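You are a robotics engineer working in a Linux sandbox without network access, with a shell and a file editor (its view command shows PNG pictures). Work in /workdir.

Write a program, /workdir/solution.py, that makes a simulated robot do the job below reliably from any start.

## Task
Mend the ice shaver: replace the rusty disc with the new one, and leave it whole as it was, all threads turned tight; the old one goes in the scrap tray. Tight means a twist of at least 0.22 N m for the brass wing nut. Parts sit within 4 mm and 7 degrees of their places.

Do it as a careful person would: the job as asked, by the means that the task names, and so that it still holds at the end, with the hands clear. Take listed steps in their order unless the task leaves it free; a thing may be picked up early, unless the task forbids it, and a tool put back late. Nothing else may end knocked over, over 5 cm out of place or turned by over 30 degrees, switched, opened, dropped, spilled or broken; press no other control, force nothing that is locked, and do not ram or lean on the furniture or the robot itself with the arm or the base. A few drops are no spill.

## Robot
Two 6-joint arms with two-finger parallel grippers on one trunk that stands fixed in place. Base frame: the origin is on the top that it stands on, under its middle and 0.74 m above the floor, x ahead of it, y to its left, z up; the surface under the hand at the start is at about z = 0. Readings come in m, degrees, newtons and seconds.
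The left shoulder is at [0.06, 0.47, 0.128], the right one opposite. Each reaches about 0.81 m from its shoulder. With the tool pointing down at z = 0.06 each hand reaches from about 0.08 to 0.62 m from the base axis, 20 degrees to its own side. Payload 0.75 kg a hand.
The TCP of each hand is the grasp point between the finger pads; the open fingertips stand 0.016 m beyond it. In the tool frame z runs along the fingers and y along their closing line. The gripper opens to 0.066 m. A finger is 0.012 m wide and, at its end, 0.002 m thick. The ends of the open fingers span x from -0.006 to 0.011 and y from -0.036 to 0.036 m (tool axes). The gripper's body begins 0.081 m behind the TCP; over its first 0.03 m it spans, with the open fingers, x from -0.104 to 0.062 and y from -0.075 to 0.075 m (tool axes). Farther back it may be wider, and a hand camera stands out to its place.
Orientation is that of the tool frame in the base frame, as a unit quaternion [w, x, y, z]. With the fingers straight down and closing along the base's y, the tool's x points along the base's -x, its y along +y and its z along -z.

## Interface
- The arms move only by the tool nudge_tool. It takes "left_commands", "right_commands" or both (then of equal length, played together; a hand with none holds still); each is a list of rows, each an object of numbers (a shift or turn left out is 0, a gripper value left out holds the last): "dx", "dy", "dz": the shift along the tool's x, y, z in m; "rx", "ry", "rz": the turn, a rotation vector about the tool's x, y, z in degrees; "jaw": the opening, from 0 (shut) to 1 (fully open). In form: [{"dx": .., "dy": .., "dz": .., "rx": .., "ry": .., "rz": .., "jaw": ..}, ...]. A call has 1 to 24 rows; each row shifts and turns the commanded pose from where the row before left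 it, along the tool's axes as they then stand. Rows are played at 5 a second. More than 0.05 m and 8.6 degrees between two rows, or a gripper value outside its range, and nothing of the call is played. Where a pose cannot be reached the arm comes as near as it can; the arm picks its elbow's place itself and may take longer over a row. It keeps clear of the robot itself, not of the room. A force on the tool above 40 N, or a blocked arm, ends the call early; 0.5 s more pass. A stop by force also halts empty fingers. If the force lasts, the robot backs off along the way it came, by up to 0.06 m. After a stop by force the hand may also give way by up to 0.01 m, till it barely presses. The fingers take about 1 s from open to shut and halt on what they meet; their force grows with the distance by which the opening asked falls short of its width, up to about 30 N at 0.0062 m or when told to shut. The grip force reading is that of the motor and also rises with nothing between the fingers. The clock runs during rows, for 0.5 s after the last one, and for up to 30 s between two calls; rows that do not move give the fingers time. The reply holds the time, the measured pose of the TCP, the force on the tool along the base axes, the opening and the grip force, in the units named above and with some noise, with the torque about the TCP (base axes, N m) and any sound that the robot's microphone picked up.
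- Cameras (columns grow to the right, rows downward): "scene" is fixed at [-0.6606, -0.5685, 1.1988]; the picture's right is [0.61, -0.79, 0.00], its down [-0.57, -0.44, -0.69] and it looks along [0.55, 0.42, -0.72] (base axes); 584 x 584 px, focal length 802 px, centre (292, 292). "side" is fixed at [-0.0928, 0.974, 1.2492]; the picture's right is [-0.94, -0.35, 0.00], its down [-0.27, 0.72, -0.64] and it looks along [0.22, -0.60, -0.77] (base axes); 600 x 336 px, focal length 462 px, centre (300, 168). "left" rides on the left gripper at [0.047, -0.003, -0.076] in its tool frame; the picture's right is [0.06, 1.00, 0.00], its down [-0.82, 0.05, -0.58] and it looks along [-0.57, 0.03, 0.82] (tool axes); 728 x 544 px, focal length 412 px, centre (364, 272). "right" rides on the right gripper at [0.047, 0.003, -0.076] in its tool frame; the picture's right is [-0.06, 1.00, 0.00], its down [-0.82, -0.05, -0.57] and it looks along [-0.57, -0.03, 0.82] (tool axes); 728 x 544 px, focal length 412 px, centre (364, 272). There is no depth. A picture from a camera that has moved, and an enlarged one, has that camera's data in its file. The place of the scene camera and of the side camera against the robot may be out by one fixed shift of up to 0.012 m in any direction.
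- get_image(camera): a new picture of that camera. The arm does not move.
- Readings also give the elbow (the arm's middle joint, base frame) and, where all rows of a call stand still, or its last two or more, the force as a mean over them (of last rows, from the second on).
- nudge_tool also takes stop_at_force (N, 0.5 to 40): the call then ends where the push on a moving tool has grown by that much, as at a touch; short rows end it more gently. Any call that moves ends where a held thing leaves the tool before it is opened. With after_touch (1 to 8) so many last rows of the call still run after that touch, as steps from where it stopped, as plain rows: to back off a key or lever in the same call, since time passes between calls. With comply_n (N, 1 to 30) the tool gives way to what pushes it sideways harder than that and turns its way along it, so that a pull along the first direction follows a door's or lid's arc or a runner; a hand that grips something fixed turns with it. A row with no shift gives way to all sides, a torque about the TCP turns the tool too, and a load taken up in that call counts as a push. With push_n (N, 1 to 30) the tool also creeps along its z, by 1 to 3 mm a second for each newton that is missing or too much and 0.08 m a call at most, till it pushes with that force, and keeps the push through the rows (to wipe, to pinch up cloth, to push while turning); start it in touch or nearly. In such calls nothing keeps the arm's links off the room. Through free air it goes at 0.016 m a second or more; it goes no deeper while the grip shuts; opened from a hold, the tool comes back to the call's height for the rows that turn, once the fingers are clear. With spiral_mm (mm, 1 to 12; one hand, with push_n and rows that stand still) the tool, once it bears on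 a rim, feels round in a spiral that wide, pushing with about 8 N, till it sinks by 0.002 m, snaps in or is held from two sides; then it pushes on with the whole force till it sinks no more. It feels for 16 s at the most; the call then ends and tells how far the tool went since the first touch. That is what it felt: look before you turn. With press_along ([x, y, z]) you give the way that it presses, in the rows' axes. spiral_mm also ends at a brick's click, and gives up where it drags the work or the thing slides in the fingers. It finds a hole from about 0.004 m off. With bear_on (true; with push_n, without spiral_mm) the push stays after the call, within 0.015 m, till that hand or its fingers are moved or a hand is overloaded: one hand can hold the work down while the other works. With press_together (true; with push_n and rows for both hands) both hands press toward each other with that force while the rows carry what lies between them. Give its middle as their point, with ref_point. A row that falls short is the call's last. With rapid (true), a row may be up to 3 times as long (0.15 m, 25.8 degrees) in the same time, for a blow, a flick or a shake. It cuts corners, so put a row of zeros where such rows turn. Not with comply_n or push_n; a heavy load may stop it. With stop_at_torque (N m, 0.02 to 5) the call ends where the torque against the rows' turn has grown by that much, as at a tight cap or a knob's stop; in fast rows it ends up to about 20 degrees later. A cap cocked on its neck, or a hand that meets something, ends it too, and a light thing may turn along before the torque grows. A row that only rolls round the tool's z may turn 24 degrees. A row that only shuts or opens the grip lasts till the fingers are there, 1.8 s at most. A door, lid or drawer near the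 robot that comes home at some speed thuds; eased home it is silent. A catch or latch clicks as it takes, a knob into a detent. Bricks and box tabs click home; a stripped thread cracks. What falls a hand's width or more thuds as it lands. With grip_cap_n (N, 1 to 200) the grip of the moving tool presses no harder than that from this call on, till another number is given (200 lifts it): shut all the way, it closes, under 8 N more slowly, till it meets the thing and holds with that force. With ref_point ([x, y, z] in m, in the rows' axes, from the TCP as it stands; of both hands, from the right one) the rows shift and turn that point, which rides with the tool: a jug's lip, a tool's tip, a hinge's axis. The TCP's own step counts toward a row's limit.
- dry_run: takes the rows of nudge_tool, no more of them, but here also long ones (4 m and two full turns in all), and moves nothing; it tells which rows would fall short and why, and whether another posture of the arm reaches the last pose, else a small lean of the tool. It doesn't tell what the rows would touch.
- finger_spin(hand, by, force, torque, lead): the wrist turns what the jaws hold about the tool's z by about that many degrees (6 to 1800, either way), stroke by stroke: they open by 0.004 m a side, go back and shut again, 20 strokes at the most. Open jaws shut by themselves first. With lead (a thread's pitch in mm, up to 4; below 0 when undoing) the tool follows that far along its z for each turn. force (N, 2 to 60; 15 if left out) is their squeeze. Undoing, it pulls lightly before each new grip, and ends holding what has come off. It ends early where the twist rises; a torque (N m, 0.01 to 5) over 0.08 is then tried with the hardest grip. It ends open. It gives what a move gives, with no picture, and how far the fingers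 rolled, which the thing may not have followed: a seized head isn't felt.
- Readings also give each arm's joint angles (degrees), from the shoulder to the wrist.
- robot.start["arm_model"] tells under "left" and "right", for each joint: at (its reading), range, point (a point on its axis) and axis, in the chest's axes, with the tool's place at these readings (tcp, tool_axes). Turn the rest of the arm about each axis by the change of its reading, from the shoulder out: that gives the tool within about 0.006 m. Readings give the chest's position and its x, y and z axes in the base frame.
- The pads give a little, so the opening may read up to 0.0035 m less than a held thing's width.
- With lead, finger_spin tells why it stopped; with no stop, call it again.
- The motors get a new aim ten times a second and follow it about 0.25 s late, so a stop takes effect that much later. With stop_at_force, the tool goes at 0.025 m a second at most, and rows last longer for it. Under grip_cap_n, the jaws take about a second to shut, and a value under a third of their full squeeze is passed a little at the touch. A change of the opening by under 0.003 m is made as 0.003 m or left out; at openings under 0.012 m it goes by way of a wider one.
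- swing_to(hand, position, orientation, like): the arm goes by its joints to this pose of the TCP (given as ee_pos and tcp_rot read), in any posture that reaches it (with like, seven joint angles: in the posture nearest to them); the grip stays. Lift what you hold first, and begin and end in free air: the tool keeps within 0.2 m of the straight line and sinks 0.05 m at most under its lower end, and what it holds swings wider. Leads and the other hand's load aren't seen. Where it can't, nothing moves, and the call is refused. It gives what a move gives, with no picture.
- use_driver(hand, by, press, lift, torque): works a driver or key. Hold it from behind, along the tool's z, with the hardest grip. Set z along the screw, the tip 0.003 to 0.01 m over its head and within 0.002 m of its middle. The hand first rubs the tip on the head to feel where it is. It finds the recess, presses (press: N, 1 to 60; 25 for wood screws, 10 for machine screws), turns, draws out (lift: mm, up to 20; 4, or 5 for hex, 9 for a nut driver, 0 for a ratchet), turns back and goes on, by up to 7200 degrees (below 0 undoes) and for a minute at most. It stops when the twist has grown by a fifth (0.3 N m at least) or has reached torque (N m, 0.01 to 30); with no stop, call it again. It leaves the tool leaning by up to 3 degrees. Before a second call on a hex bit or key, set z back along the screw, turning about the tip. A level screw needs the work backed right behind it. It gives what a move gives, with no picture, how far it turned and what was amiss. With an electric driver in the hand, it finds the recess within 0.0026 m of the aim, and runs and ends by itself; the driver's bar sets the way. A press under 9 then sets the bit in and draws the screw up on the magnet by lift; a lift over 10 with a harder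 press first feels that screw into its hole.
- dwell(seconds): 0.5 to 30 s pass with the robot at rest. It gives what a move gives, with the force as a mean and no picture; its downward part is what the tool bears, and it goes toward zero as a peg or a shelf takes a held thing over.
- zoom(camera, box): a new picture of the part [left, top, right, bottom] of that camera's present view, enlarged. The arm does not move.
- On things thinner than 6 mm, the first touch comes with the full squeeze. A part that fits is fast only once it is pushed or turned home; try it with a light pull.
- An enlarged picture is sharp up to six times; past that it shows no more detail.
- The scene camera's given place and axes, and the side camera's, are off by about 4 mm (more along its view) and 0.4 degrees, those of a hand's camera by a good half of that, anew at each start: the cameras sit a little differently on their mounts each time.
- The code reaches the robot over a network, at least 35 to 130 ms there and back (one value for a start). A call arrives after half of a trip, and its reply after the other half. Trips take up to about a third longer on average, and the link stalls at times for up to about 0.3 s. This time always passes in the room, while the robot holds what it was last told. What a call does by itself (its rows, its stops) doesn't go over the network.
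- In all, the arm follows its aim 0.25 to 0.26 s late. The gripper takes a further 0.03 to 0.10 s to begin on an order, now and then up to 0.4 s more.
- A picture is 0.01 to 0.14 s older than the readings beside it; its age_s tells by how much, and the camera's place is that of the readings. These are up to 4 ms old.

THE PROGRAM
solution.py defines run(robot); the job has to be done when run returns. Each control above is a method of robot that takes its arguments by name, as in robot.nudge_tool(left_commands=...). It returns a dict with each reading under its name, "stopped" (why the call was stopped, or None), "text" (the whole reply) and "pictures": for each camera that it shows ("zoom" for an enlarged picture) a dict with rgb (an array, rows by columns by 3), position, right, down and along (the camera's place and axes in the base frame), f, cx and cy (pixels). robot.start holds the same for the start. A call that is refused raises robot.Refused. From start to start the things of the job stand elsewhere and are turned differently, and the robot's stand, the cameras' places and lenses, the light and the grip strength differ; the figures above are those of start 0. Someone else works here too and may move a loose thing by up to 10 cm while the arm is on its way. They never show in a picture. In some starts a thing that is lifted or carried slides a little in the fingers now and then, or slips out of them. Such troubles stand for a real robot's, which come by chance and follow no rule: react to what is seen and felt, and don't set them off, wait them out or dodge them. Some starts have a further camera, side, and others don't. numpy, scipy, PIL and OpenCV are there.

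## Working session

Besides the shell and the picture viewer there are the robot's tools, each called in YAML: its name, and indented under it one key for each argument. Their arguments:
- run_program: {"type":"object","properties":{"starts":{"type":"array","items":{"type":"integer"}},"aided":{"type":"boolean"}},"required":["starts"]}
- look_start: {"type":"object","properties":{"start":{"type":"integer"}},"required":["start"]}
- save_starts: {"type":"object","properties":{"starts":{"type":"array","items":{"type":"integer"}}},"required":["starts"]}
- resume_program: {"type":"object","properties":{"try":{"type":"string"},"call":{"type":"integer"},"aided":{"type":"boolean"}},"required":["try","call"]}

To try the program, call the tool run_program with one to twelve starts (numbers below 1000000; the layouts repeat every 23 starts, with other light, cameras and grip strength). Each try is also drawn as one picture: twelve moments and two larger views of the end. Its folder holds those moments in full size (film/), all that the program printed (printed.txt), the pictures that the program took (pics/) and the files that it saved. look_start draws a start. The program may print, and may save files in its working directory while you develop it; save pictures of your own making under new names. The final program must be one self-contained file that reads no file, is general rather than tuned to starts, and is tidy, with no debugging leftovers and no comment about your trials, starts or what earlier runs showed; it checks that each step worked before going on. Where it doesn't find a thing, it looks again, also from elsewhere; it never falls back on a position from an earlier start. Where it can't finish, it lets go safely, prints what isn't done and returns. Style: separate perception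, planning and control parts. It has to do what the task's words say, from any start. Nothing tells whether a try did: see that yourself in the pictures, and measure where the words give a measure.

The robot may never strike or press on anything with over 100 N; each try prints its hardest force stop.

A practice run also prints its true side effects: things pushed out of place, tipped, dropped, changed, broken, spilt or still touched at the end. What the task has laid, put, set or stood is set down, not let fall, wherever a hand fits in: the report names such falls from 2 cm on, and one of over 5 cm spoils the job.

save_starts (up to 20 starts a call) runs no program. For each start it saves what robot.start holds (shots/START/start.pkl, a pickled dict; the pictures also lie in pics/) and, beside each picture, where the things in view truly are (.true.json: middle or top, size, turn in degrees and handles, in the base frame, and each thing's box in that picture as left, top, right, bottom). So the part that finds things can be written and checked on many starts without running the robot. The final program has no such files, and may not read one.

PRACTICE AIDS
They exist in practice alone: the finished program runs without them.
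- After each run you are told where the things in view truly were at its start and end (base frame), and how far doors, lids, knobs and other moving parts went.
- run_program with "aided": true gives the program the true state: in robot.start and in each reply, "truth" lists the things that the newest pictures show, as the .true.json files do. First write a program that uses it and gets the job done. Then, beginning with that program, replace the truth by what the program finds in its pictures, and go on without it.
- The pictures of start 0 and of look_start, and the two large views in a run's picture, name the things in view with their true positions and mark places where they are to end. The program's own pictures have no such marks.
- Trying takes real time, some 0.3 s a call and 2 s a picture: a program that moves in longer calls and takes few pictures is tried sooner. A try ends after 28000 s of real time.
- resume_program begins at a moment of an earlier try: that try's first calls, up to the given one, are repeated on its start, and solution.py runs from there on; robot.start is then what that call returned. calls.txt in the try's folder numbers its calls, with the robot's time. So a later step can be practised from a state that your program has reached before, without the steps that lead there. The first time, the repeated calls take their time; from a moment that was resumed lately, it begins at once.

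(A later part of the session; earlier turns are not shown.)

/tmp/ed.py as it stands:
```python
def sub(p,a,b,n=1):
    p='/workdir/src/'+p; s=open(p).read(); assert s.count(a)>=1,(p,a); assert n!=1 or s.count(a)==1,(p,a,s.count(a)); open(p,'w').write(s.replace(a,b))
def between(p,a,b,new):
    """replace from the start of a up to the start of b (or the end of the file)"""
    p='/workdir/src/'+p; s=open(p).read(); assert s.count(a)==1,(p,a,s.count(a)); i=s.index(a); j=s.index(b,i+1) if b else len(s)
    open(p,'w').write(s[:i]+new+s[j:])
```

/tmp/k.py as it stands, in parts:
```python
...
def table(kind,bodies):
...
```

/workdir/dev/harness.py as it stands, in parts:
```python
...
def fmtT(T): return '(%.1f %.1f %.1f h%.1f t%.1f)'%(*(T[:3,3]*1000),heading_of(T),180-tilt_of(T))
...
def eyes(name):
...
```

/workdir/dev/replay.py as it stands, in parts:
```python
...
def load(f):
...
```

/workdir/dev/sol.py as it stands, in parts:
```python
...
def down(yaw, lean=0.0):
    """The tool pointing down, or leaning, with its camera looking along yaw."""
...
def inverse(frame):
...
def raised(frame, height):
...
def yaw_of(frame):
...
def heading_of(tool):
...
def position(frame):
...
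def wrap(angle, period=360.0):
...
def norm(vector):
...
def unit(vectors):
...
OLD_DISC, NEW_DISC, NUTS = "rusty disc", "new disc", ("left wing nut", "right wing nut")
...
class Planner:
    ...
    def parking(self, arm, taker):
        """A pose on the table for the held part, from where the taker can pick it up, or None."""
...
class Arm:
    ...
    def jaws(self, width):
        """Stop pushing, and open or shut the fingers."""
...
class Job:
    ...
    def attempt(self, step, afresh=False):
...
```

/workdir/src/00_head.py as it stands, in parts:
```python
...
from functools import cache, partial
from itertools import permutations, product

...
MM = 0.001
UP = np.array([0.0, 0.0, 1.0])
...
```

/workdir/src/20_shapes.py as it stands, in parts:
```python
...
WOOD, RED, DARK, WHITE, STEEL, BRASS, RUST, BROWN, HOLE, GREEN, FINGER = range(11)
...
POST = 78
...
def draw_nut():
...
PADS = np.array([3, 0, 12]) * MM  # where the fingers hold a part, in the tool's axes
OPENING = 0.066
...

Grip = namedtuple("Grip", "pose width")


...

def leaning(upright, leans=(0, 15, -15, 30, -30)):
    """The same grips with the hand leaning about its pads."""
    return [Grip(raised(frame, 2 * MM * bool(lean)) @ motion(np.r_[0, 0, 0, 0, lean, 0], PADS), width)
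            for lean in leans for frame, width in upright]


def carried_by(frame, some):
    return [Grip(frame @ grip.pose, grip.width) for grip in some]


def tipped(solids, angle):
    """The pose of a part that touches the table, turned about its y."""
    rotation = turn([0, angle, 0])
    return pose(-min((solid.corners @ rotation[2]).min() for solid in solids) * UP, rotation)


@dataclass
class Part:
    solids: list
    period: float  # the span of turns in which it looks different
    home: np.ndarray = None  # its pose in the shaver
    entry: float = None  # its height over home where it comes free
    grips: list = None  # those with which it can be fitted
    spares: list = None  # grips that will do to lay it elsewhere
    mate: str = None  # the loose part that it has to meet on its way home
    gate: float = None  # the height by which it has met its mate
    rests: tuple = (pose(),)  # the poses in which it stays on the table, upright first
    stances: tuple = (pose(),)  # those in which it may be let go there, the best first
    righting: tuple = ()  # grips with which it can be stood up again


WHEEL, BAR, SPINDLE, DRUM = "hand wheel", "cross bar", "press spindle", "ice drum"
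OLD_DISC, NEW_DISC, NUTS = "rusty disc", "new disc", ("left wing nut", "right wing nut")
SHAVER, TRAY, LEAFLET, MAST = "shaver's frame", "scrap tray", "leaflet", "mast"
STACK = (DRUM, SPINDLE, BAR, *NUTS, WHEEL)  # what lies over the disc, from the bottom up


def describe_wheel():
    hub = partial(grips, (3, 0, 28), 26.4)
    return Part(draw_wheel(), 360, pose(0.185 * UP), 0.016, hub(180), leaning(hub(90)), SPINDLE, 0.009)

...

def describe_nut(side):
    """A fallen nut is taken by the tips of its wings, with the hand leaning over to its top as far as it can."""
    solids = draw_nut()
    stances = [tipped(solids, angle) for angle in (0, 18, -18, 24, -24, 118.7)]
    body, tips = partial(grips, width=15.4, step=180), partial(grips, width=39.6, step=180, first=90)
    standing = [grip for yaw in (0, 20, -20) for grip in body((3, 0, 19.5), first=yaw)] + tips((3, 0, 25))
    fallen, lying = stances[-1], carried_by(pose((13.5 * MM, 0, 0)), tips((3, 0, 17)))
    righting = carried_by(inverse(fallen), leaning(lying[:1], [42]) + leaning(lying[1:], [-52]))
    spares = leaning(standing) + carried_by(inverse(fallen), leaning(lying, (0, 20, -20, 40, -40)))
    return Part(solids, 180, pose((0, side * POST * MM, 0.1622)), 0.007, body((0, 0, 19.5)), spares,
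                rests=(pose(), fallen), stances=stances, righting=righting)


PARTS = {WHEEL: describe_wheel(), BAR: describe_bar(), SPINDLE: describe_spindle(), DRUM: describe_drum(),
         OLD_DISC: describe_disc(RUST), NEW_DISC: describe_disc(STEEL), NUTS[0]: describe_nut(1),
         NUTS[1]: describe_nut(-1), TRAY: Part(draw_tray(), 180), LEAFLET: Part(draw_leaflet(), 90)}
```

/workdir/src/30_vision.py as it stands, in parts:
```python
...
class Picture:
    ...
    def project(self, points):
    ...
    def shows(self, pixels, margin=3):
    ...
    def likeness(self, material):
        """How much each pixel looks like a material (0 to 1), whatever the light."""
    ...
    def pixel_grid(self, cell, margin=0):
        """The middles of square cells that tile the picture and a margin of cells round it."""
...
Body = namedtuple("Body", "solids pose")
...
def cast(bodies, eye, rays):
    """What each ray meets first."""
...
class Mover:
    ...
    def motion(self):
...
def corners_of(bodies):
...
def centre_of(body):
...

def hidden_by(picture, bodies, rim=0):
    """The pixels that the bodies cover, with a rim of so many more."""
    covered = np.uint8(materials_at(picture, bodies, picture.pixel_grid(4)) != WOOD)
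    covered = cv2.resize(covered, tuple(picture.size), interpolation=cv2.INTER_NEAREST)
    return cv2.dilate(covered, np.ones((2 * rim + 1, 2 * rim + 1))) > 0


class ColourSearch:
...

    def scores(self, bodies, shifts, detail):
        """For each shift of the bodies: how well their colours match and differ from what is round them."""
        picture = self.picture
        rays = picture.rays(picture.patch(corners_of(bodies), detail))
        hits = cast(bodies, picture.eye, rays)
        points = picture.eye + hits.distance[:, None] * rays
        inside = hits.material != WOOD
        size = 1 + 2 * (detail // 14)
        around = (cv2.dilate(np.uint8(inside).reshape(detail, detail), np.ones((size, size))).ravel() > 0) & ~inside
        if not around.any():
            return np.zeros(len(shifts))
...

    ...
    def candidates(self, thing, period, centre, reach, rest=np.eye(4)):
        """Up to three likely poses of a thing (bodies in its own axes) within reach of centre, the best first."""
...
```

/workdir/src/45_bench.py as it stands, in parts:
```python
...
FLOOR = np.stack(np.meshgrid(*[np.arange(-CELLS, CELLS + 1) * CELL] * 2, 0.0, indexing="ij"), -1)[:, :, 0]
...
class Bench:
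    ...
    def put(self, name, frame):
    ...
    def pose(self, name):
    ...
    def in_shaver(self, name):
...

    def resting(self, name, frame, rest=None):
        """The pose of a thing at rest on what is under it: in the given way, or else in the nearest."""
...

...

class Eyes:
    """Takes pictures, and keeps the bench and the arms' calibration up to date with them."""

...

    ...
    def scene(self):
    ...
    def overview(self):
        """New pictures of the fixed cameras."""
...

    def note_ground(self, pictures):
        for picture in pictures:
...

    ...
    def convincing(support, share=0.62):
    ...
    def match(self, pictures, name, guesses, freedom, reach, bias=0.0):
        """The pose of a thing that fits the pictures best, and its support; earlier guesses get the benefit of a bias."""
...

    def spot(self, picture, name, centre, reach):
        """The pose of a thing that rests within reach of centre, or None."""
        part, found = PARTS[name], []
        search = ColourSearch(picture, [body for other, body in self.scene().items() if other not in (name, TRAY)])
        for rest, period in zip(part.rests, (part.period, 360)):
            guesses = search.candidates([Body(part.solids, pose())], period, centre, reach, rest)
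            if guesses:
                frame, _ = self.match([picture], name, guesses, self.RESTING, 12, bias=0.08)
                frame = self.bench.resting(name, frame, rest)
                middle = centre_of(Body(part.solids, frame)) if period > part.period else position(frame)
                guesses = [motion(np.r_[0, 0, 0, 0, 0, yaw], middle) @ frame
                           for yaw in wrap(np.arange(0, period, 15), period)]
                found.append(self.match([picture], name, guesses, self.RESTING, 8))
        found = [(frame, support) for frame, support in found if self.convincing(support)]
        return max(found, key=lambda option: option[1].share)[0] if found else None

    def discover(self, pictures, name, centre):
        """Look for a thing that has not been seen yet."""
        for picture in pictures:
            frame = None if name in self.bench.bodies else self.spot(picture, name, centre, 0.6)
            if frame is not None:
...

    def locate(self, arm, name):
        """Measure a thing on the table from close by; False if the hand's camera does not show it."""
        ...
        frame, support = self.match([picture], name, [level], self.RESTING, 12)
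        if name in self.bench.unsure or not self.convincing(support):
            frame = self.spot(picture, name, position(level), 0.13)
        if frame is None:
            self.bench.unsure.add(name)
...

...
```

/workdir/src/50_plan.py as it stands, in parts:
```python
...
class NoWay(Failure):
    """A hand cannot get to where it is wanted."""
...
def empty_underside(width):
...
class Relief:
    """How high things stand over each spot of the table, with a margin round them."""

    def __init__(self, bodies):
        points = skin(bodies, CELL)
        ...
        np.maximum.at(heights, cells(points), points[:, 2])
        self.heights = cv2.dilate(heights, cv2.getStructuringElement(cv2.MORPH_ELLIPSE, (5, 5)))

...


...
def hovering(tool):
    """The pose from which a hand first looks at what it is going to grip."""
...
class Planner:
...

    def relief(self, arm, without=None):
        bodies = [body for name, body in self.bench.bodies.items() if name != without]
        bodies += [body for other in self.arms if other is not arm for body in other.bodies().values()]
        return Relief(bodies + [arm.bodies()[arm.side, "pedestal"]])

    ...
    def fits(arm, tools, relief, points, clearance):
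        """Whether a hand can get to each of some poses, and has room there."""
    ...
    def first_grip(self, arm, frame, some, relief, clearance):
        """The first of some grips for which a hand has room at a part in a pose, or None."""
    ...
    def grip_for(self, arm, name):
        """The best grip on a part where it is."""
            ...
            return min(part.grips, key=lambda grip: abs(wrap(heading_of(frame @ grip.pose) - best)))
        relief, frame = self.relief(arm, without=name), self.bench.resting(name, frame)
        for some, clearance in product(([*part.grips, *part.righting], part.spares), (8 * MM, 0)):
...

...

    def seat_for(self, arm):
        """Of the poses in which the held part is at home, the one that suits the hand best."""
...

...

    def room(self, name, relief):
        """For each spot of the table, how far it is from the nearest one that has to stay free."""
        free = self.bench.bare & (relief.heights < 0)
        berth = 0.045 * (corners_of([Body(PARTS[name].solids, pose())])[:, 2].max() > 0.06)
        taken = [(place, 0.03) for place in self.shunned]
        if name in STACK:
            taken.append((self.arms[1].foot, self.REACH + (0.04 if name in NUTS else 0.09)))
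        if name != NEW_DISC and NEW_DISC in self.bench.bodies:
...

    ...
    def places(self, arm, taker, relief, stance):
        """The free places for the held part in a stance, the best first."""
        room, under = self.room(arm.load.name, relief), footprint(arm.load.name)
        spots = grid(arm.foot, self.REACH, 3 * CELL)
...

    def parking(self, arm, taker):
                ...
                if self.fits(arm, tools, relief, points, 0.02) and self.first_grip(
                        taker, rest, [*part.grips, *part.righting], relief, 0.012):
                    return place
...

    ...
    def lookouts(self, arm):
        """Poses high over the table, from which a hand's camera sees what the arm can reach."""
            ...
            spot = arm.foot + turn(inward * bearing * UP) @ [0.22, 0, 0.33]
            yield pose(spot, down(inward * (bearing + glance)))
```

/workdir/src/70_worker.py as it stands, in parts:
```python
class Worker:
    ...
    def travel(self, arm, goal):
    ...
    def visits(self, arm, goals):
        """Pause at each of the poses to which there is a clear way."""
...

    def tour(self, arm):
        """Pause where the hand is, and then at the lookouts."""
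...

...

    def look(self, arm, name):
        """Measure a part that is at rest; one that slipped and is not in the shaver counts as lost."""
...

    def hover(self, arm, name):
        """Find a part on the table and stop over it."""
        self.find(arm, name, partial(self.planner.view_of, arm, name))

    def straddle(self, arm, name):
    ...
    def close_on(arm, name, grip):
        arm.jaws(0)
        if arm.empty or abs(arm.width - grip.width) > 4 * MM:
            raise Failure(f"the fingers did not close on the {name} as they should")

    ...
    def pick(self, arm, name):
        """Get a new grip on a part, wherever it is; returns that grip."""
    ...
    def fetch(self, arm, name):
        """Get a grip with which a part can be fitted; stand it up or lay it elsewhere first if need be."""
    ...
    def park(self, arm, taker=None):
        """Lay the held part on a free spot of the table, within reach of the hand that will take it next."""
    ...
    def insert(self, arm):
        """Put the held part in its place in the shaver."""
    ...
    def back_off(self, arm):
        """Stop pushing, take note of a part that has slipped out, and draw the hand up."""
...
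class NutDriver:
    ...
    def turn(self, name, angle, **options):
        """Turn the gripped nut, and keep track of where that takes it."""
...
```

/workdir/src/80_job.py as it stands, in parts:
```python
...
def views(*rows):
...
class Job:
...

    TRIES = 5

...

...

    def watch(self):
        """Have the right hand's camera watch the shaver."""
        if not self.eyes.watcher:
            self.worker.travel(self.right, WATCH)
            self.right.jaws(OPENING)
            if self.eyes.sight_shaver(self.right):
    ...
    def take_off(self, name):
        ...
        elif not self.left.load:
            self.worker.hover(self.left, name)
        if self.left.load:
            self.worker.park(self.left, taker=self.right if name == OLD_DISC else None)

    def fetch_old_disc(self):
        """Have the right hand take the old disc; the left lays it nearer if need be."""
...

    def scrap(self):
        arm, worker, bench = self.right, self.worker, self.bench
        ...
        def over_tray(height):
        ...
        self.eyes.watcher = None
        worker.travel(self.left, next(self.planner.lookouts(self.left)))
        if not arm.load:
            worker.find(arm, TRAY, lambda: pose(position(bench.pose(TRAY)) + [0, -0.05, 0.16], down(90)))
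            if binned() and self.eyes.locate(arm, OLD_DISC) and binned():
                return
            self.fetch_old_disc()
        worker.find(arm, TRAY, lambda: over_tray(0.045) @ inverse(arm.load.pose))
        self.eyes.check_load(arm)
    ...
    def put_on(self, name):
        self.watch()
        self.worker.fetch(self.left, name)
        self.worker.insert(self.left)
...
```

```bash
cd /workdir && cp -r src /tmp/src_029 && cat > /tmp/e2.py <<'E'
import sys; sys.path.insert(0,'/tmp')
from ed import *
# ---- shapes
sub('20_shapes.py','Grip = namedtuple("Grip", "pose width")\n','''Grip = namedtuple("Grip", "pose width leeway", defaults=[4 * MM])
Rest = namedtuple("Rest", "pose grips spares")  # a way to lie on the table; spare grips only do to lay a part elsewhere
''')
between('20_shapes.py','def leaning(','WHEEL, BAR, SPINDLE','''def leaning(upright, leans=(0, 15, -15, 30, -30)):
    """The same grips with the hand leaning about its pads."""
    return [grip._replace(pose=raised(grip.pose, 2 * MM * bool(lean)) @ motion(np.r_[0, 0, 0, 0, lean, 0], PADS))
            for lean in leans for grip in upright]


def carried_by(frame, some):
    return [grip._replace(pose=frame @ grip.pose) for grip in some]


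def tipped(solids, angle, roll=0):
    """The pose of a part that touches the table, turned about its z by roll and then about its y."""
    rotation = turn([0, angle, 0]) @ turn(roll * UP)
    return pose(-min((solid.corners @ rotation[2]).min() for solid in solids) * UP, rotation)


def fallen(frame, righting, spares):
    """A rest other than upright, from grips that are given in the table's axes."""
    return Rest(frame, carried_by(inverse(frame), righting), carried_by(inverse(frame), spares))


@dataclass
class Part:
    solids: list
    period: float  # the span of turns in which it looks different
    home: np.ndarray = None  # its pose in the shaver
    entry: float = None  # its height over home where it comes free
    grips: list = ()  # those with which it can be fitted
    spares: list = ()
    mate: str = None  # the loose part that it has to meet on its way home
    gate: float = None  # the height by which it has met its mate
    falls: list = ()  # the rests in which it may end after a slip
    sway: tuple = ()  # tilts from which it rocks back upright

    @property
    def rests(self):
        return [Rest(pose(), self.grips, self.spares), *self.falls]

    @property
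    def stances(self):
        """The poses in which it may be let go on the table, the best first."""
        return [pose(), *(tipped(self.solids, angle) for angle in self.sway), *(rest.pose for rest in self.falls)]

    def rest_near(self, frame):
        return max(self.rests, key=lambda rest: rest.pose[2, :3] @ frame[2, :3])


''')
between('20_shapes.py','def describe_nut(','PARTS = ','''def describe_nut(side):
    """A fallen nut is taken by the tips of its wings, with the hand leaning over to its top as far as it can."""
    solids = draw_nut()
    body, tips = partial(grips, width=15.4, step=180), partial(grips, width=39.6, step=180, first=90)
    standing = [grip for yaw in (0, 20, -20) for grip in body((3, 0, 19.5), first=yaw)] + tips((3, 0, 25))
    falls = []
    for angle, roll in (118.7, 0), (90, 0), (90, 19), (90, -19):
        by_tips = carried_by(pose((14.5 * MM, 0, 0)), tips((3, 0, 17)))
        by_ends = [grip._replace(leeway=8 * MM) for grip in carried_by(pose((10 * MM, 0, 0)), body((3, 0, 17)))]
        falls.append(fallen(tipped(solids, angle, roll), leaning(by_tips[:1], [42]) + leaning(by_tips[1:], [-52]),
                            leaning(by_tips + by_ends, (0, 20, -20, 40, -40))))
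    return Part(solids, 180, pose((0, side * POST * MM, 0.1622)), 0.007, body((0, 0, 19.5)), leaning(standing),
                falls=falls, sway=(18, -18, 24, -24))


''')
# ---- vision
between('30_vision.py','def hidden_by(','    def scores(','''def coverage(picture, bodies):
    """For each pixel, the material of the bodies that it shows and the height of that spot."""
    pixels = picture.pixel_grid(4)
    rays = picture.rays(pixels.reshape(-1, 2))
    hits = cast(bodies, picture.eye, rays)
    layers = np.c_[hits.material, picture.eye[2] + hits.distance * rays[:, 2]].reshape(*pixels.shape)
    return np.moveaxis(cv2.resize(layers, tuple(picture.size), interpolation=cv2.INTER_NEAREST), -1, 0)


class ColourSearch:
    """Looks for a thing by its colours, wherever known bodies neither hide it nor look like it."""

    ALIKE = {STEEL: WHITE, WHITE: STEEL}

    def __init__(self, picture, known):
        self.picture, self.maps = picture, {}
        self.shown, heights = coverage(picture, known)
        self.hidden = (self.shown != WOOD) & (heights > 0.025)

    def evidence(self, material, points):
        """Above zero where a point shows the material, below where it shows another, zero where it is hidden."""
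        if material not in self.maps:
            free = ~self.hidden & (self.shown != material) & (self.shown != self.ALIKE.get(material, material))
            self.maps[material] = np.pad(free * (self.picture.likeness(material) - 0.3), 1)
        pixels = np.clip(self.picture.project(points) + 1.5, 0, self.picture.size + 1).astype(int)
        return self.maps[material][pixels[..., 1], pixels[..., 0]]

''')
# ---- bench
between('45_bench.py','    def resting(','class Eyes','''    def ground(self, spot):
        """The height of the table at a spot, or of the shaver's foot or the tray's floor."""
        bodies = [self.bodies[name] for name in (SHAVER, TRAY) if name in self.bodies]
        return 0.01 - cast(bodies, np.r_[spot[:2], 0.01], -UP[None]).distance[0]

    def resting(self, name, frame, rest=None):
        """The pose of a thing at rest on what is under it: in the given way, or else in the nearest."""
        stance = (rest or PARTS[name].rest_near(frame)).pose
        height = 0.0 if name == TRAY else self.ground(position(frame))
        return pose([*frame[:2, 3], height], yaw=yaw_of(frame @ inverse(stance))) @ stance

    def note_ground(self, picture, known):
        """Record where a picture shows bare table."""
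        pixels = picture.project(FLOOR)
        shown = picture.shows(pixels) & (picture.eye[2] > 0.5 * np.linalg.norm(FLOOR - picture.eye, axis=2))
        columns, rows = np.round(pixels[shown]).astype(int).T
        hidden = cv2.dilate(np.uint8(coverage(picture, known)[0] != WOOD), np.ones((17, 17)))
        self.bare[shown] = np.where(hidden[rows, columns], self.bare[shown], picture.likeness(WOOD)[rows, columns] > 0.3)


''')
between('45_bench.py','    def spot(','    def discover(','''    def spot(self, picture, name, centre, reach):
        """The pose of a thing that rests within reach of centre, or None."""
        part, found = PARTS[name], []
        search = ColourSearch(picture, [body for other, body in self.scene().items() if other != name])
        for index, rest in enumerate(part.rests):
            period = 360 if index else part.period
            guesses = search.candidates([Body(part.solids, pose())], period, centre, reach, rest.pose)
            if guesses:
                frame, _ = self.match([picture], name, guesses, self.RESTING, 12, bias=0.08)
                frame = self.bench.resting(name, frame, rest)
                middle = centre_of(Body(part.solids, frame)) if index else position(frame)
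                guesses = [motion(np.r_[0, 0, 0, 0, 0, yaw], middle) @ frame
                           for yaw in wrap(np.arange(0, period, 15), period)]
                found.append(self.match([picture], name, guesses, self.RESTING, 8))
                if self.convincing(found[-1][1], 0.9):
                    break
        found = [(frame, support) for frame, support in found if self.convincing(support)]
        return max(found, key=lambda option: option[1].share)[0] if found else None

''')
sub('45_bench.py','''        if name in self.bench.unsure or not self.convincing(support):
            frame = self.spot(picture, name, position(level), 0.13)
''','''        if name in self.bench.unsure or not self.convincing(support, self.CERTAIN):
            spotted = self.spot(picture, name, position(level), 0.13)
            frame = frame if spotted is None and self.convincing(support) else spotted
''')
# ---- plan
sub('50_plan.py','''    """How high things stand over each spot of the table, with a margin round them."""

    def __init__(self, bodies):''','''    """How high things stand over each spot of the table, with a margin of some cells round them."""

    def __init__(self, bodies, margin):''')
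sub('50_plan.py','cv2.MORPH_ELLIPSE, (5, 5))','cv2.MORPH_ELLIPSE, (2 * margin + 1,) * 2)')
sub('50_plan.py','def relief(self, arm, without=None):','def relief(self, arm, without=None, margin=2):')
sub('50_plan.py','''"pedestal"]])''','''"pedestal"]], margin)''')
between('50_plan.py','''        relief, frame = self.relief(arm, without=name), self.bench.resting(name, frame)''','    def seat_for(','''        rest, frame = part.rest_near(frame), self.bench.resting(name, frame)
        for margin in (2, 0):
            relief = self.relief(arm, name, margin)
            for some, clearance in product((rest.grips, rest.spares), (8 * MM, 0)):
                grip = self.first_grip(arm, frame, some, relief, clearance)
                if grip:
                    return grip
        raise NoWay(f"no room to grip the {name}")

    def views_of(self, arm, name):
        """Poses from which a hand's camera shows a part on the table: over its grip, then from all round."""
        with suppress(NoWay):
            yield hovering(self.bench.pose(name) @ self.grip_for(arm, name).pose)
        body, relief = self.bench.bodies[name], self.relief(arm)
        others = [other for other in self.bench.bodies.values() if other is not body]
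        points = corners_of([body])
        for height, lean, heading in product((0.1, 0.2), (0, 30), np.arange(12) * 150):
            tool = pose(centre_of(body), down(heading, lean)) @ pose((0.3 * height, 0, -height))
            eye = position(tool @ arm.calibration.mount)
            in_sight = cast(others, eye, unit(points - eye)).distance > np.linalg.norm(points - eye, axis=1) - 5 * MM
            if in_sight.mean() > 0.9 and self.fits(arm, [tool], relief, empty_underside(OPENING), 0.02):
                yield tool

''')
sub('50_plan.py','''    def room(self, name, relief):
        """For each spot of the table, how far it is from the nearest one that has to stay free."""
        free = self.bench.bare & (relief.heights < 0)''','''    def room(self, arm, relief):
        """For each spot of the table, how far it is from the nearest one that the held part has to leave free."""
        name, free = arm.load.name, self.bench.bare & (relief.heights < 0)''')
sub('50_plan.py','''        if name in STACK:
''','''        if name in STACK and arm is self.arms[0]:
''')
sub('50_plan.py','self.room(arm.load.name, relief)','self.room(arm, relief)')
sub('50_plan.py','''                        taker, rest, [*part.grips, *part.righting], relief, 0.012):''','''                        taker, rest, part.rest_near(rest).grips, relief, 0.012):''')
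sub('50_plan.py','''            yield pose(spot, down(inward * (bearing + glance)))
''','''            yield pose(spot, down(inward * (bearing + glance)))

    def search_posts(self, arm):
        """Poses from which a hand's camera sees the table round the shaver's feet, and then the lookouts."""
        relief = self.relief(arm)
        for bearing in range(0, 360, 60):
            tool = pose(turn(bearing * UP) @ [0.15, 0, 0.2], down(bearing + 180))
            if self.fits(arm, [tool], relief, empty_underside(OPENING), 0.02):
                yield tool
        yield from self.lookouts(arm)
''')
# ---- worker
between('70_worker.py','    def tour(','    def look(','''    def tour(self, arm, posts=None):
        """Pause where the hand is, and then at the given poses or else the lookouts."""
        yield
        yield from self.visits(arm, posts or self.planner.lookouts(arm))

    def leads(self, arm, name):
        """Pause each time the bench has a likely place for a thing; keep the first if none proves right."""
        known = [self.bench.pose(name)] if name in self.bench.bodies else []
        tried = []
        if known:
            yield
        areas = [(position(frame), 0.15) for frame in known] + [(arm.foot / 2, 0.65)]
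        for stop, _ in enumerate(self.tour(arm, self.planner.search_posts(arm))):
            pictures = [arm.picture()] + ([] if stop % 4 else self.eyes.other_views(arm))
            for (centre, reach), picture in product(areas, pictures):
                frame = self.eyes.spot(picture, name, centre, reach)
                if frame is not None and all(norm(position(frame) - place) > 0.02 for place in tried):
                    tried.append(position(frame))
                    self.bench.put(name, frame)
                    self.bench.unsure.add(name)
                    yield
                    self.bench.bodies.pop(name)
                    for frame in known:
                        self.bench.put(name, frame)

    def find(self, arm, name, views, good=lambda: True):
        """Measure a thing on the table from one of the poses that views() gives; search if it is not there."""
        for _ in self.leads(arm, name):
            for _ in islice(self.visits(arm, views()), 3):
                if not self.eyes.locate(arm, name):
                    break
                if good():
                    return
            if name not in self.bench.unsure:
                raise NoWay(f"the {arm.side} hand cannot get at the {name}")
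        raise NoWay(f"the {arm.side} hand does not find the {name}")

''')
sub('70_worker.py','''        """Find a part on the table and stop over it."""
        self.find(arm, name, partial(self.planner.view_of, arm, name))
''','''        """Find a part on the table, and look at it until there is a grip for it."""
        def has_grip():
            with suppress(NoWay):
                return self.planner.grip_for(arm, name)

        self.find(arm, name, partial(self.planner.views_of, arm, name), has_grip)
''')
sub('70_worker.py','abs(arm.width - grip.width) > 4 * MM','abs(arm.width - grip.width) > grip.leeway')
sub('45_bench.py','''    def note_ground(self, pictures):''','''    def other_views(self, arm):
        """New pictures of all cameras but that of one hand."""
        return [other.picture() for other in self.link.arms if other is not arm] + self.overview()

    def note_ground(self, pictures):''')
sub('00_head.py','import permutations','import islice, permutations')
# ---- job
sub('80_job.py','''        if not self.eyes.watcher:
            self.worker.travel(self.right, WATCH)
''','''        if not self.eyes.watcher:
            self.withdraw(self.right)
''')
sub('80_job.py','''    def watch(self):''','''    def withdraw(self, arm):
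        """Get a hand out of the other's way, leaving what it holds for that one."""
        if arm.load:
            self.worker.park(arm, taker=self.other(arm))
        self.worker.travel(arm, WATCH if arm is self.right else next(self.planner.lookouts(arm)))

    def other(self, arm):
        return self.right if arm is self.left else self.left

    def with_help(self, skill, arm, name):
        """Use a skill on a part; where the hand cannot get at it, have the other lay it nearer for the next try."""
        try:
            skill(arm, name)
        except NoWay:
            if not arm.load and not self.bench.in_shaver(name):
                self.eyes.watcher = None
                self.withdraw(arm)
                self.worker.pick(self.other(arm), name)
            raise

    def watch(self):''')
sub('80_job.py','''            self.worker.hover(self.left, name)
''','''            self.with_help(self.worker.hover, self.left, name)
''')
between('80_job.py','    def fetch_old_disc(','    def scrap(','')
sub('80_job.py','''        worker.travel(self.left, next(self.planner.lookouts(self.left)))
''','''        self.withdraw(self.left)
''')
sub('80_job.py','''lambda: pose(position(bench.pose(TRAY)) + [0, -0.05, 0.16], down(90)))''','''lambda: [pose(position(bench.pose(TRAY)) + [0, -0.05, 0.16], down(90))])''')
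sub('80_job.py','''            self.fetch_old_disc()
''','''            self.with_help(worker.pick, arm, OLD_DISC)
''')
sub('80_job.py','''lambda: over_tray(0.045) @ inverse(arm.load.pose))''','''lambda: [over_tray(0.045) @ inverse(arm.load.pose)])''')
sub('80_job.py','self.worker.fetch(self.left, name)','self.with_help(self.worker.fetch, self.left, name)',2)
sub('80_job.py','TRIES = 5','TRIES = 7')
E
python3 /tmp/e2.py && python3 build.py dev && python3 dev/lint.py; grep -n "hidden_by\|materials_at\|righting\|view_of" src/*.py
```

```text
2355 lines
long lines: [269, 359, 388, 395, 907, 955, 1060, 1154, 1659]
src/20_shapes.py:182:def fallen(frame, righting, spares):
src/20_shapes.py:184:    return Rest(frame, carried_by(inverse(frame), righting), carried_by(inverse(frame), spares))
src/30_vision.py:282:def materials_at(picture, bodies, pixels):
src/30_vision.py:291:    seen = (seen - 0.4) * (materials_at(picture, others, inner) == WOOD)
src/30_vision.py:292:    drawn = materials_at(picture, bodies, outer) == RED
```

```bash
cd /workdir && cat > /tmp/e3.py <<'E'
import sys; sys.path.insert(0,'/tmp')
from ed import *
sub('70_worker.py','''                if not self.eyes.locate(arm, name):
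                    break
                if good():
                    return
''','''                if self.eyes.locate(arm, name) and good():
                    return
''')
E
python3 /tmp/e3.py
cat > exp/nut.py <<'E'
# practice experiment: let a nut fall near the table again and again, and fetch it
import re
start=int(re.search(r'start(\d+)',os.getcwd()).group(1)); rng=np.random.default_rng(start+globals().get('SEED',0))
name=NUTS[1]; arm=job.left; w=job.worker
job.eyes.__dict__.setdefault('turns',{})
def f():
    job.watch(); job.with_help(w.fetch,arm,name)
def nut_truth():
    for cam in ('left','scene'):
        job.link.picture(cam)
        ts=[t for t in G.truth if t['name']=='brass wing nut' and t['centre'][2]<.16]
        if ts: t=ts[0]; return '%s tilt %d yaw %d'%((np.array(t['centre'])-G.origin)*1000,t['tilt'],wrap(t['yaw']+90))
for k in range(globals().get('CYCLES',6)):
    n0=G.n; t0=time.time()
    ok=job.attempt(f); print('FETCH',ok,G.n-n0,'calls %.0f s'%(time.time()-t0), arm.load and fmtT(inverse(arm.load.pose)))
    if not ok: break
    pickle.dump((job,5,G.n,G.origin,job.link.start),open('held_%d.pkl'%k,'wb'))
    place=job.planner.parking(arm,arm)
    for _ in range(50):
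        goal=pose(position(place)+[0,0,rng.uniform(.07,.10)],down(heading_of(place@inverse(arm.load.pose))+rng.uniform(-40,40),rng.uniform(20,40))@turn([rng.choice([-1,1])*rng.uniform(20,35),0,0]))
        if job.planner.fits(arm,[goal],job.planner.relief(arm),empty_underside(OPENING),.02): break
    w.travel(arm,goal); arm.jaws(.05); arm.jaws(0); job.link.robot.dwell(seconds=1); job.back_off()
    print('DROP at',fmtT(goal),'->',nut_truth())
    pickle.dump((job,5,G.n,G.origin,job.link.start),open('dropped_%d.pkl'%k,'wb'))
E
grep "^==" runs/027_start14/log.txt | head -7; python3 build.py dev /workdir/runs/027_start14/state_5.pkl /workdir/exp/nut.py
```

```text
== 0 find the shaver (call 0, 0 s real)
== 1 calibrate the hands (call 4, 12 s real)
== 2 look over the table (call 49, 129 s real)
== 3 take off the hand wheel (call 73, 200 s real)
== 4 take off the right wing nut (call 110, 271 s real)
== 5 take off the left wing nut (call 226, 470 s real)
== 6 take off the cross bar (call 325, 638 s real)
2353 lines
```

resume_program:
  try: "027_start14"
  call: 226
  aided: true

```text
start 14: the program ran to its end; ended at 1478 s after 648 calls; force stops 0; side effects: none; picture: runs/030_start14/film.png
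truly, at the start (base frame, m): new disc middle [0.238, 0.356, 0.009], turned 90.0 degrees; ice drum middle [0.13, 0.1, 0.112], turned -90.0 degrees; press spindle middle [0.13, 0.1, 0.146], turned -90.0 degrees; cross bar middle [0.13, 0.1, 0.163], turned -90.0 degrees; hand wheel middle [0.13, 0.099, 0.206], turned -90.0 degrees; brass wing nut middle [0.13, 0.178, 0.174], turned -90.0 degrees; brass wing nut middle [0.13, 0.022, 0.173], turned -90.0 degrees; shave tray top [0.21, -0.27, 0.004], turned -90.0 degrees; shaver leaflet middle [0.459, 0.406, 0.133], turned -79.0 degrees; scrap tray middle [0.21, -0.27, 0.011], turned -90.0 degrees
truly, at the end (base frame, m): new disc middle [0.238, 0.356, 0.009], turned 90.0 degrees; ice drum middle [0.13, 0.1, 0.112], turned -90.0 degrees; press spindle middle [0.13, 0.1, 0.146], turned -90.0 degrees; cross bar middle [0.13, 0.1, 0.163], turned -90.0 degrees; hand wheel middle [0.274, 0.231, 0.021], turned -90.0 degrees; brass wing nut middle [0.13, 0.178, 0.174], turned -90.0 degrees; brass wing nut middle [0.264, 0.084, 0.008], turned 26.0 degrees; rusty disc middle [0.13, 0.1, 0.091], turned -90.0 degrees; shave tray top [0.21, -0.27, 0.004], turned -90.0 degrees; scrap tray middle [0.21, -0.27, 0.011], turned -90.0 degrees; shaver leaflet middle [0.459, 0.406, 0.133], turned -79.0 degrees
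246: FETCH True 20 calls 17 s (-0.1 -0.6 19.8 h-89.8 t0.6)
253: DROP at (192.1 46.0 92.7 h-91.9 t43.9) -> [231.0 -23.0   8.0] tilt 90 yaw -179
279:     the fingers did not close on the right wing nut as they should
308: FETCH True 55 calls 71 s (-0.2 -0.2 20.5 h-89.2 t1.2)
322: DROP at (192.1 46.0 84.2 h-77.5 t42.6) -> [ 215.0   41.0    7.0] tilt 118 yaw 15
425: FETCH True 103 calls 140 s (-0.0 0.5 20.0 h-88.6 t0.7)
439: DROP at (192.1 46.0 84.9 h-64.3 t37.0) -> [ 230.0   65.0    8.0] tilt 90 yaw -157
457:     the fingers did not close on the right wing nut as they should
480: FETCH True 41 calls 44 s (-0.1 -0.3 19.1 h-90.7 t0.4)
492: DROP at (192.1 46.0 79.7 h-96.0 t37.9) -> [ 120.0   57.0    8.0] tilt 90 yaw 131
520:     the right wing nut does not stay in its place
560:     the right wing nut does not stay in its place
599:     the right wing nut does not stay in its place
689:     the right wing nut did not touch down where it should
737:     the fingers did not close on the right wing nut as they should
760: FETCH True 268 calls 423 s (0.0 -0.5 19.8 h89.4 t1.0)
774: DROP at (144.1 22.0 80.4 h-20.6 t30.0) -> [132.0 -18.0   7.0] tilt 118 yaw 48
864: FETCH True 90 calls 122 s (0.1 0.2 20.1 h-89.6 t0.9)
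874: DROP at (204.1 -2.0 97.1 h-138.1 t44.9) -> [134.0 -16.0   8.0] tilt 90 yaw 116
```

```bash
cd /workdir && ./lg 030_start14 253 308 230 | grep -v "settle\|TEXT"; echo; ./lg 030_start14 492 560 230 | grep -v "settle\|TEXT"
```

```text
  [ 255   395] travel l (201.7 40.6 109.5 h-91.0 t0.0) 2 calls miss [ 3.5  6.7  4.5  1.1 -1.5  1.3] 0.1s
  [ 256   395] locate l right wing nut False (201.7 40.6 0.0 y-1.0 t0.0) true(231 -23 -6 y-179 t90) err(-29.3 63.6 3.2 y-2) | rnut 0.00/80 0.6s
  [ 260   407] travel l (171.7 40.6 111.2 h0.0 t0.0) 4 calls miss [ 0.7 -1.9  0.9 -0.2  0.0 -0.2] 0.1s
  [ 261   407] locate l right wing nut False (201.7 40.6 0.0 y-1.0 t0.0) true(231 -23 -6 y-179 t90) err(-29.3 63.6 3.2 y-2) | 0.02 0.21 0.00 0.14 0.37 0.20 0.03 0.02 0.03 0.01 0.00 0.00 0.07 0.00 /0 0.8s
  [ 267   427] travel l (227.7 25.6 111.2 h150.0 t0.0) 6 calls miss [ 0.5 -0.2  0.1 -0.3  0.0  0.2] 0.2s
  [ 268   427] locate l right wing nut True (242.6 -23.5 7.4 y161.3 t90.0) true(231 -23 -6 y-179 t90) err(0.4 -0.5 -0.6 y-20) | 0.01 0.50 0.29 0.55 0.41 0.41 0.41 0.36 0.51 0.37 0.36 0.44 0.39 0.47 0.51 0.72 0.50 0.72 0.71 0.37 0.
  [ 271   437] travel l (225.1 -23.5 46.4 h-179.7 t0.0) 2 calls miss [-1.5  0.1 -1.3  0.1 -0.0  0.1] 0.1s
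  [ 272   437] locate l right wing nut True (242.7 -24.2 7.3 y160.9 t89.9) true(231 -23 -6 y-179 t90) err(0.5 -1.2 -0.7 y-20) | rnut 0.93/108 0.1s
  [ 277   441] feel_to True (225.1 -23.7 18.6 h-180.0 t0.0) F[ 1.7 -2.1  4.0] lagz [ 0.2 -1.1 -1.0 -0.3] Fz [ 3.8  4.2  5.0  4.0] xy [ 0.1 -0.5]
  [ 279   443] jaws 1.3 (225.4 -24.4 16.0 h180.0 t0.4) F[ 6.6 -8.9  0.0]
    the fingers did not close on the right wing nut as they should
  [ 286   449] feel_to True (224.8 -24.5 54.0 h179.9 t0.5) F[-0.3 -0.1 -6.7] lagz [ 1.6  1.9  1.9  2.2  1.6] Fz [-6.2 -7.6 -5.9 -6.2 -6.7] xy [ 0.0 -0.5]
  [ 288   452] travel l (225.2 -24.3 106.3 h-180.0 t0.1) 2 calls miss [ 1.1 -1.0  3.2 -0.3 -0.3  0.0] 0.1s
  [ 289   452] locate l right wing nut True (249.5 -23.5 -0.6 y83.4 t0.0) true(250 -23 0 y84 t0) err(-0.5 -0.5 -1.4 y-1) | 0.11 1.00 1.00 0.74 0.64 0.46 0.34 0.39 0.38 0.37 0.42 0.38 0.37 0.57 /66 0.5s
  [ 295   471] travel l (249.5 -23.5 48.9 h-6.6 t0.0) 5 calls miss [ 2.8 -3.7 -0.4 -0.4 -0.3  0.0] 0.2s
  [ 296   471] locate l right wing nut True (249.4 -23.5 0.3 y84.4 t0.2) true(250 -23 0 y84 t0) err(-0.6 -0.5 -0.5 y0) | rnut 0.99/101 0.1s
  [ 300   474] feel_to True (248.3 -22.3 20.5 h-5.6 t0.6) F[ 0.0 -0.7  4.0] lagz [ 1.3  0.8  1.3] Fz [ 3.8  4.1  4.0] xy [ 1.1 -1.2]
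  [ 306   480] jaws 15.7 (250.1 -24.3 20.7 h-5.5 t0.2) F[-1.4  2.5 -0.4]
  [ 308   482] check_load l right wing nut True (250.1 -25.0 48.0 y83.7 t1.3) true(251 -25 48 y84 t0) err(-0.7 0.0 -0.9 y-0) grip (-0.2 -0.2 20.5 h-89.2 t1.2) | rnut 0.99/122 0.1s
FETCH True 55 calls 71 s (-0.2 -0.2 20.5 h-89.2 t1.2)
  [ 308   482] parking (192.1 46.0 -2.2 y-0.8 t0.0) 0.1s

  [ 493   763] travel l (181.8 38.6 109.5 h-94.7 t0.0) 1 calls miss [ 0.1 -0.1 -2.9  0.2 -0.3  0.9] 0.1s
  [ 494   763] locate l right wing nut True (128.2 47.7 8.4 y150.2 t90.0) true(120 57 -6 y131 t90) err(0.8 -0.9 0.4 y19) | 0.00 0.62 0.31 0.57 0.47 0.23 0.23 0.20 0.29 0.32 0.34 0.34 0.34 0.37 0.54 0.71 0.46 0.34 0.68 0.66 0.40 0.
  [ 498   776] travel l (122.5 56.1 49.7 h-138.8 t20.0) 3 calls miss [ 1.0 -2.6  2.0 -0.5 -0.3 -0.1] 0.1s
  [ 499   776] locate l right wing nut True (128.4 47.4 7.8 y149.5 t90.0) true(120 57 -6 y131 t90) err(1.1 -1.1 -0.2 y19) | rnut 0.98/105 0.1s
  [ 505   796] travel l (124.2 56.9 46.7 h40.6 t0.1) 5 calls miss [ 2.2 -2.1  0.2 -0.5 -0.2  0.1] 0.2s
  [ 506   796] locate l right wing nut True (127.6 47.0 8.1 y149.7 t89.9) true(120 57 -6 y131 t90) err(0.3 -1.6 0.1 y19) | rnut 1.00/96 0.1s
  [ 512   817] travel l (122.0 55.3 49.3 h-139.1 t19.8) 5 calls miss [ 0.7 -1.1 -3.9  0.1 -0.0 -0.1] 0.2s
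  [ 513   817] locate l right wing nut True (127.5 46.6 6.8 y148.2 t89.9) true(120 57 -6 y131 t90) err(0.5 -1.7 -1.2 y17) | rnut 0.98/100 0.2s
  [ 519   837] travel l (123.6 56.2 45.7 h39.2 t0.1) 5 calls miss [ 1.3 -2.2 -1.3 -0.2 -0.3 -0.2] 0.2s
  [ 520   837] locate l right wing nut True (128.0 46.9 7.5 y149.1 t89.9) true(120 57 -6 y131 t90) err(0.8 -1.6 -0.5 y18) | rnut 1.00/105 0.1s
    the right wing nut does not stay in its place
  [ 526   842] feel_to True (120.9 56.9 88.5 h39.3 t0.2) F[ 0.6 -0.6 -7.0] lagz [-3.2 -3.0 -3.2 -2.8 -2.5] Fz [-6.9 -6.5 -6.8 -6.3 -7.0] xy [ 0.3  0.9]
  [ 531   860] travel l (138.1 68.4 105.2 h-139.6 t19.8) 5 calls miss [-0.1 -0.4 -1.1 -0.2 -0.2 -0.2] 0.2s
  [ 532   860] locate l right wing nut True (128.4 47.5 8.1 y149.5 t90.0) true(120 57 -6 y131 t90) err(1.1 -1.0 0.2 y19) | rnut 0.97/74 0.1s
  [ 538   881] travel l (124.2 57.1 47.1 h40.5 t0.0) 5 calls miss [ 0.3 -1.1  2.5 -0.6 -0.5 -0.1] 0.2s
  [ 539   881] locate l right wing nut True (127.8 46.8 7.3 y149.6 t90.0) true(120 57 -6 y131 t90) err(0.5 -1.7 -0.6 y19) | rnut 1.00/92 0.1s
  [ 545   901] travel l (122.2 55.2 48.6 h-139.2 t19.8) 5 calls miss [ 0.5 -2.7 -2.6 -0.2 -0.2  0.2] 0.2s
  [ 546   901] locate l right wing nut True (127.9 46.9 7.6 y148.8 t89.9) true(120 57 -6 y131 t90) err(0.8 -1.5 -0.4 y18) | rnut 0.98/107 0.2s
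  [ 552   922] travel l (123.8 56.5 46.5 h39.9 t0.1) 5 calls miss [ 1.3 -2.7  0.4 -0.2 -0.1  0.1] 0.2s
  [ 553   922] locate l right wing nut True (127.6 46.8 7.7 y149.9 t89.9) true(120 57 -6 y131 t90) err(0.3 -1.7 -0.3 y19) | rnut 0.99/105 0.1s
  [ 559   942] travel l (122.0 55.2 48.9 h-139.0 t20.0) 5 calls miss [ 0.8 -1.2 -2.1  0.2  0.0  0.2] 0.2s
  [ 560   942] locate l right wing nut True (127.1 46.4 6.5 y148.3 t89.9) true(120 57 -6 y131 t90) err(0.0 -2.0 -1.5 y17) | rnut 0.94/105 0.2s
    the right wing nut does not stay in its place
```

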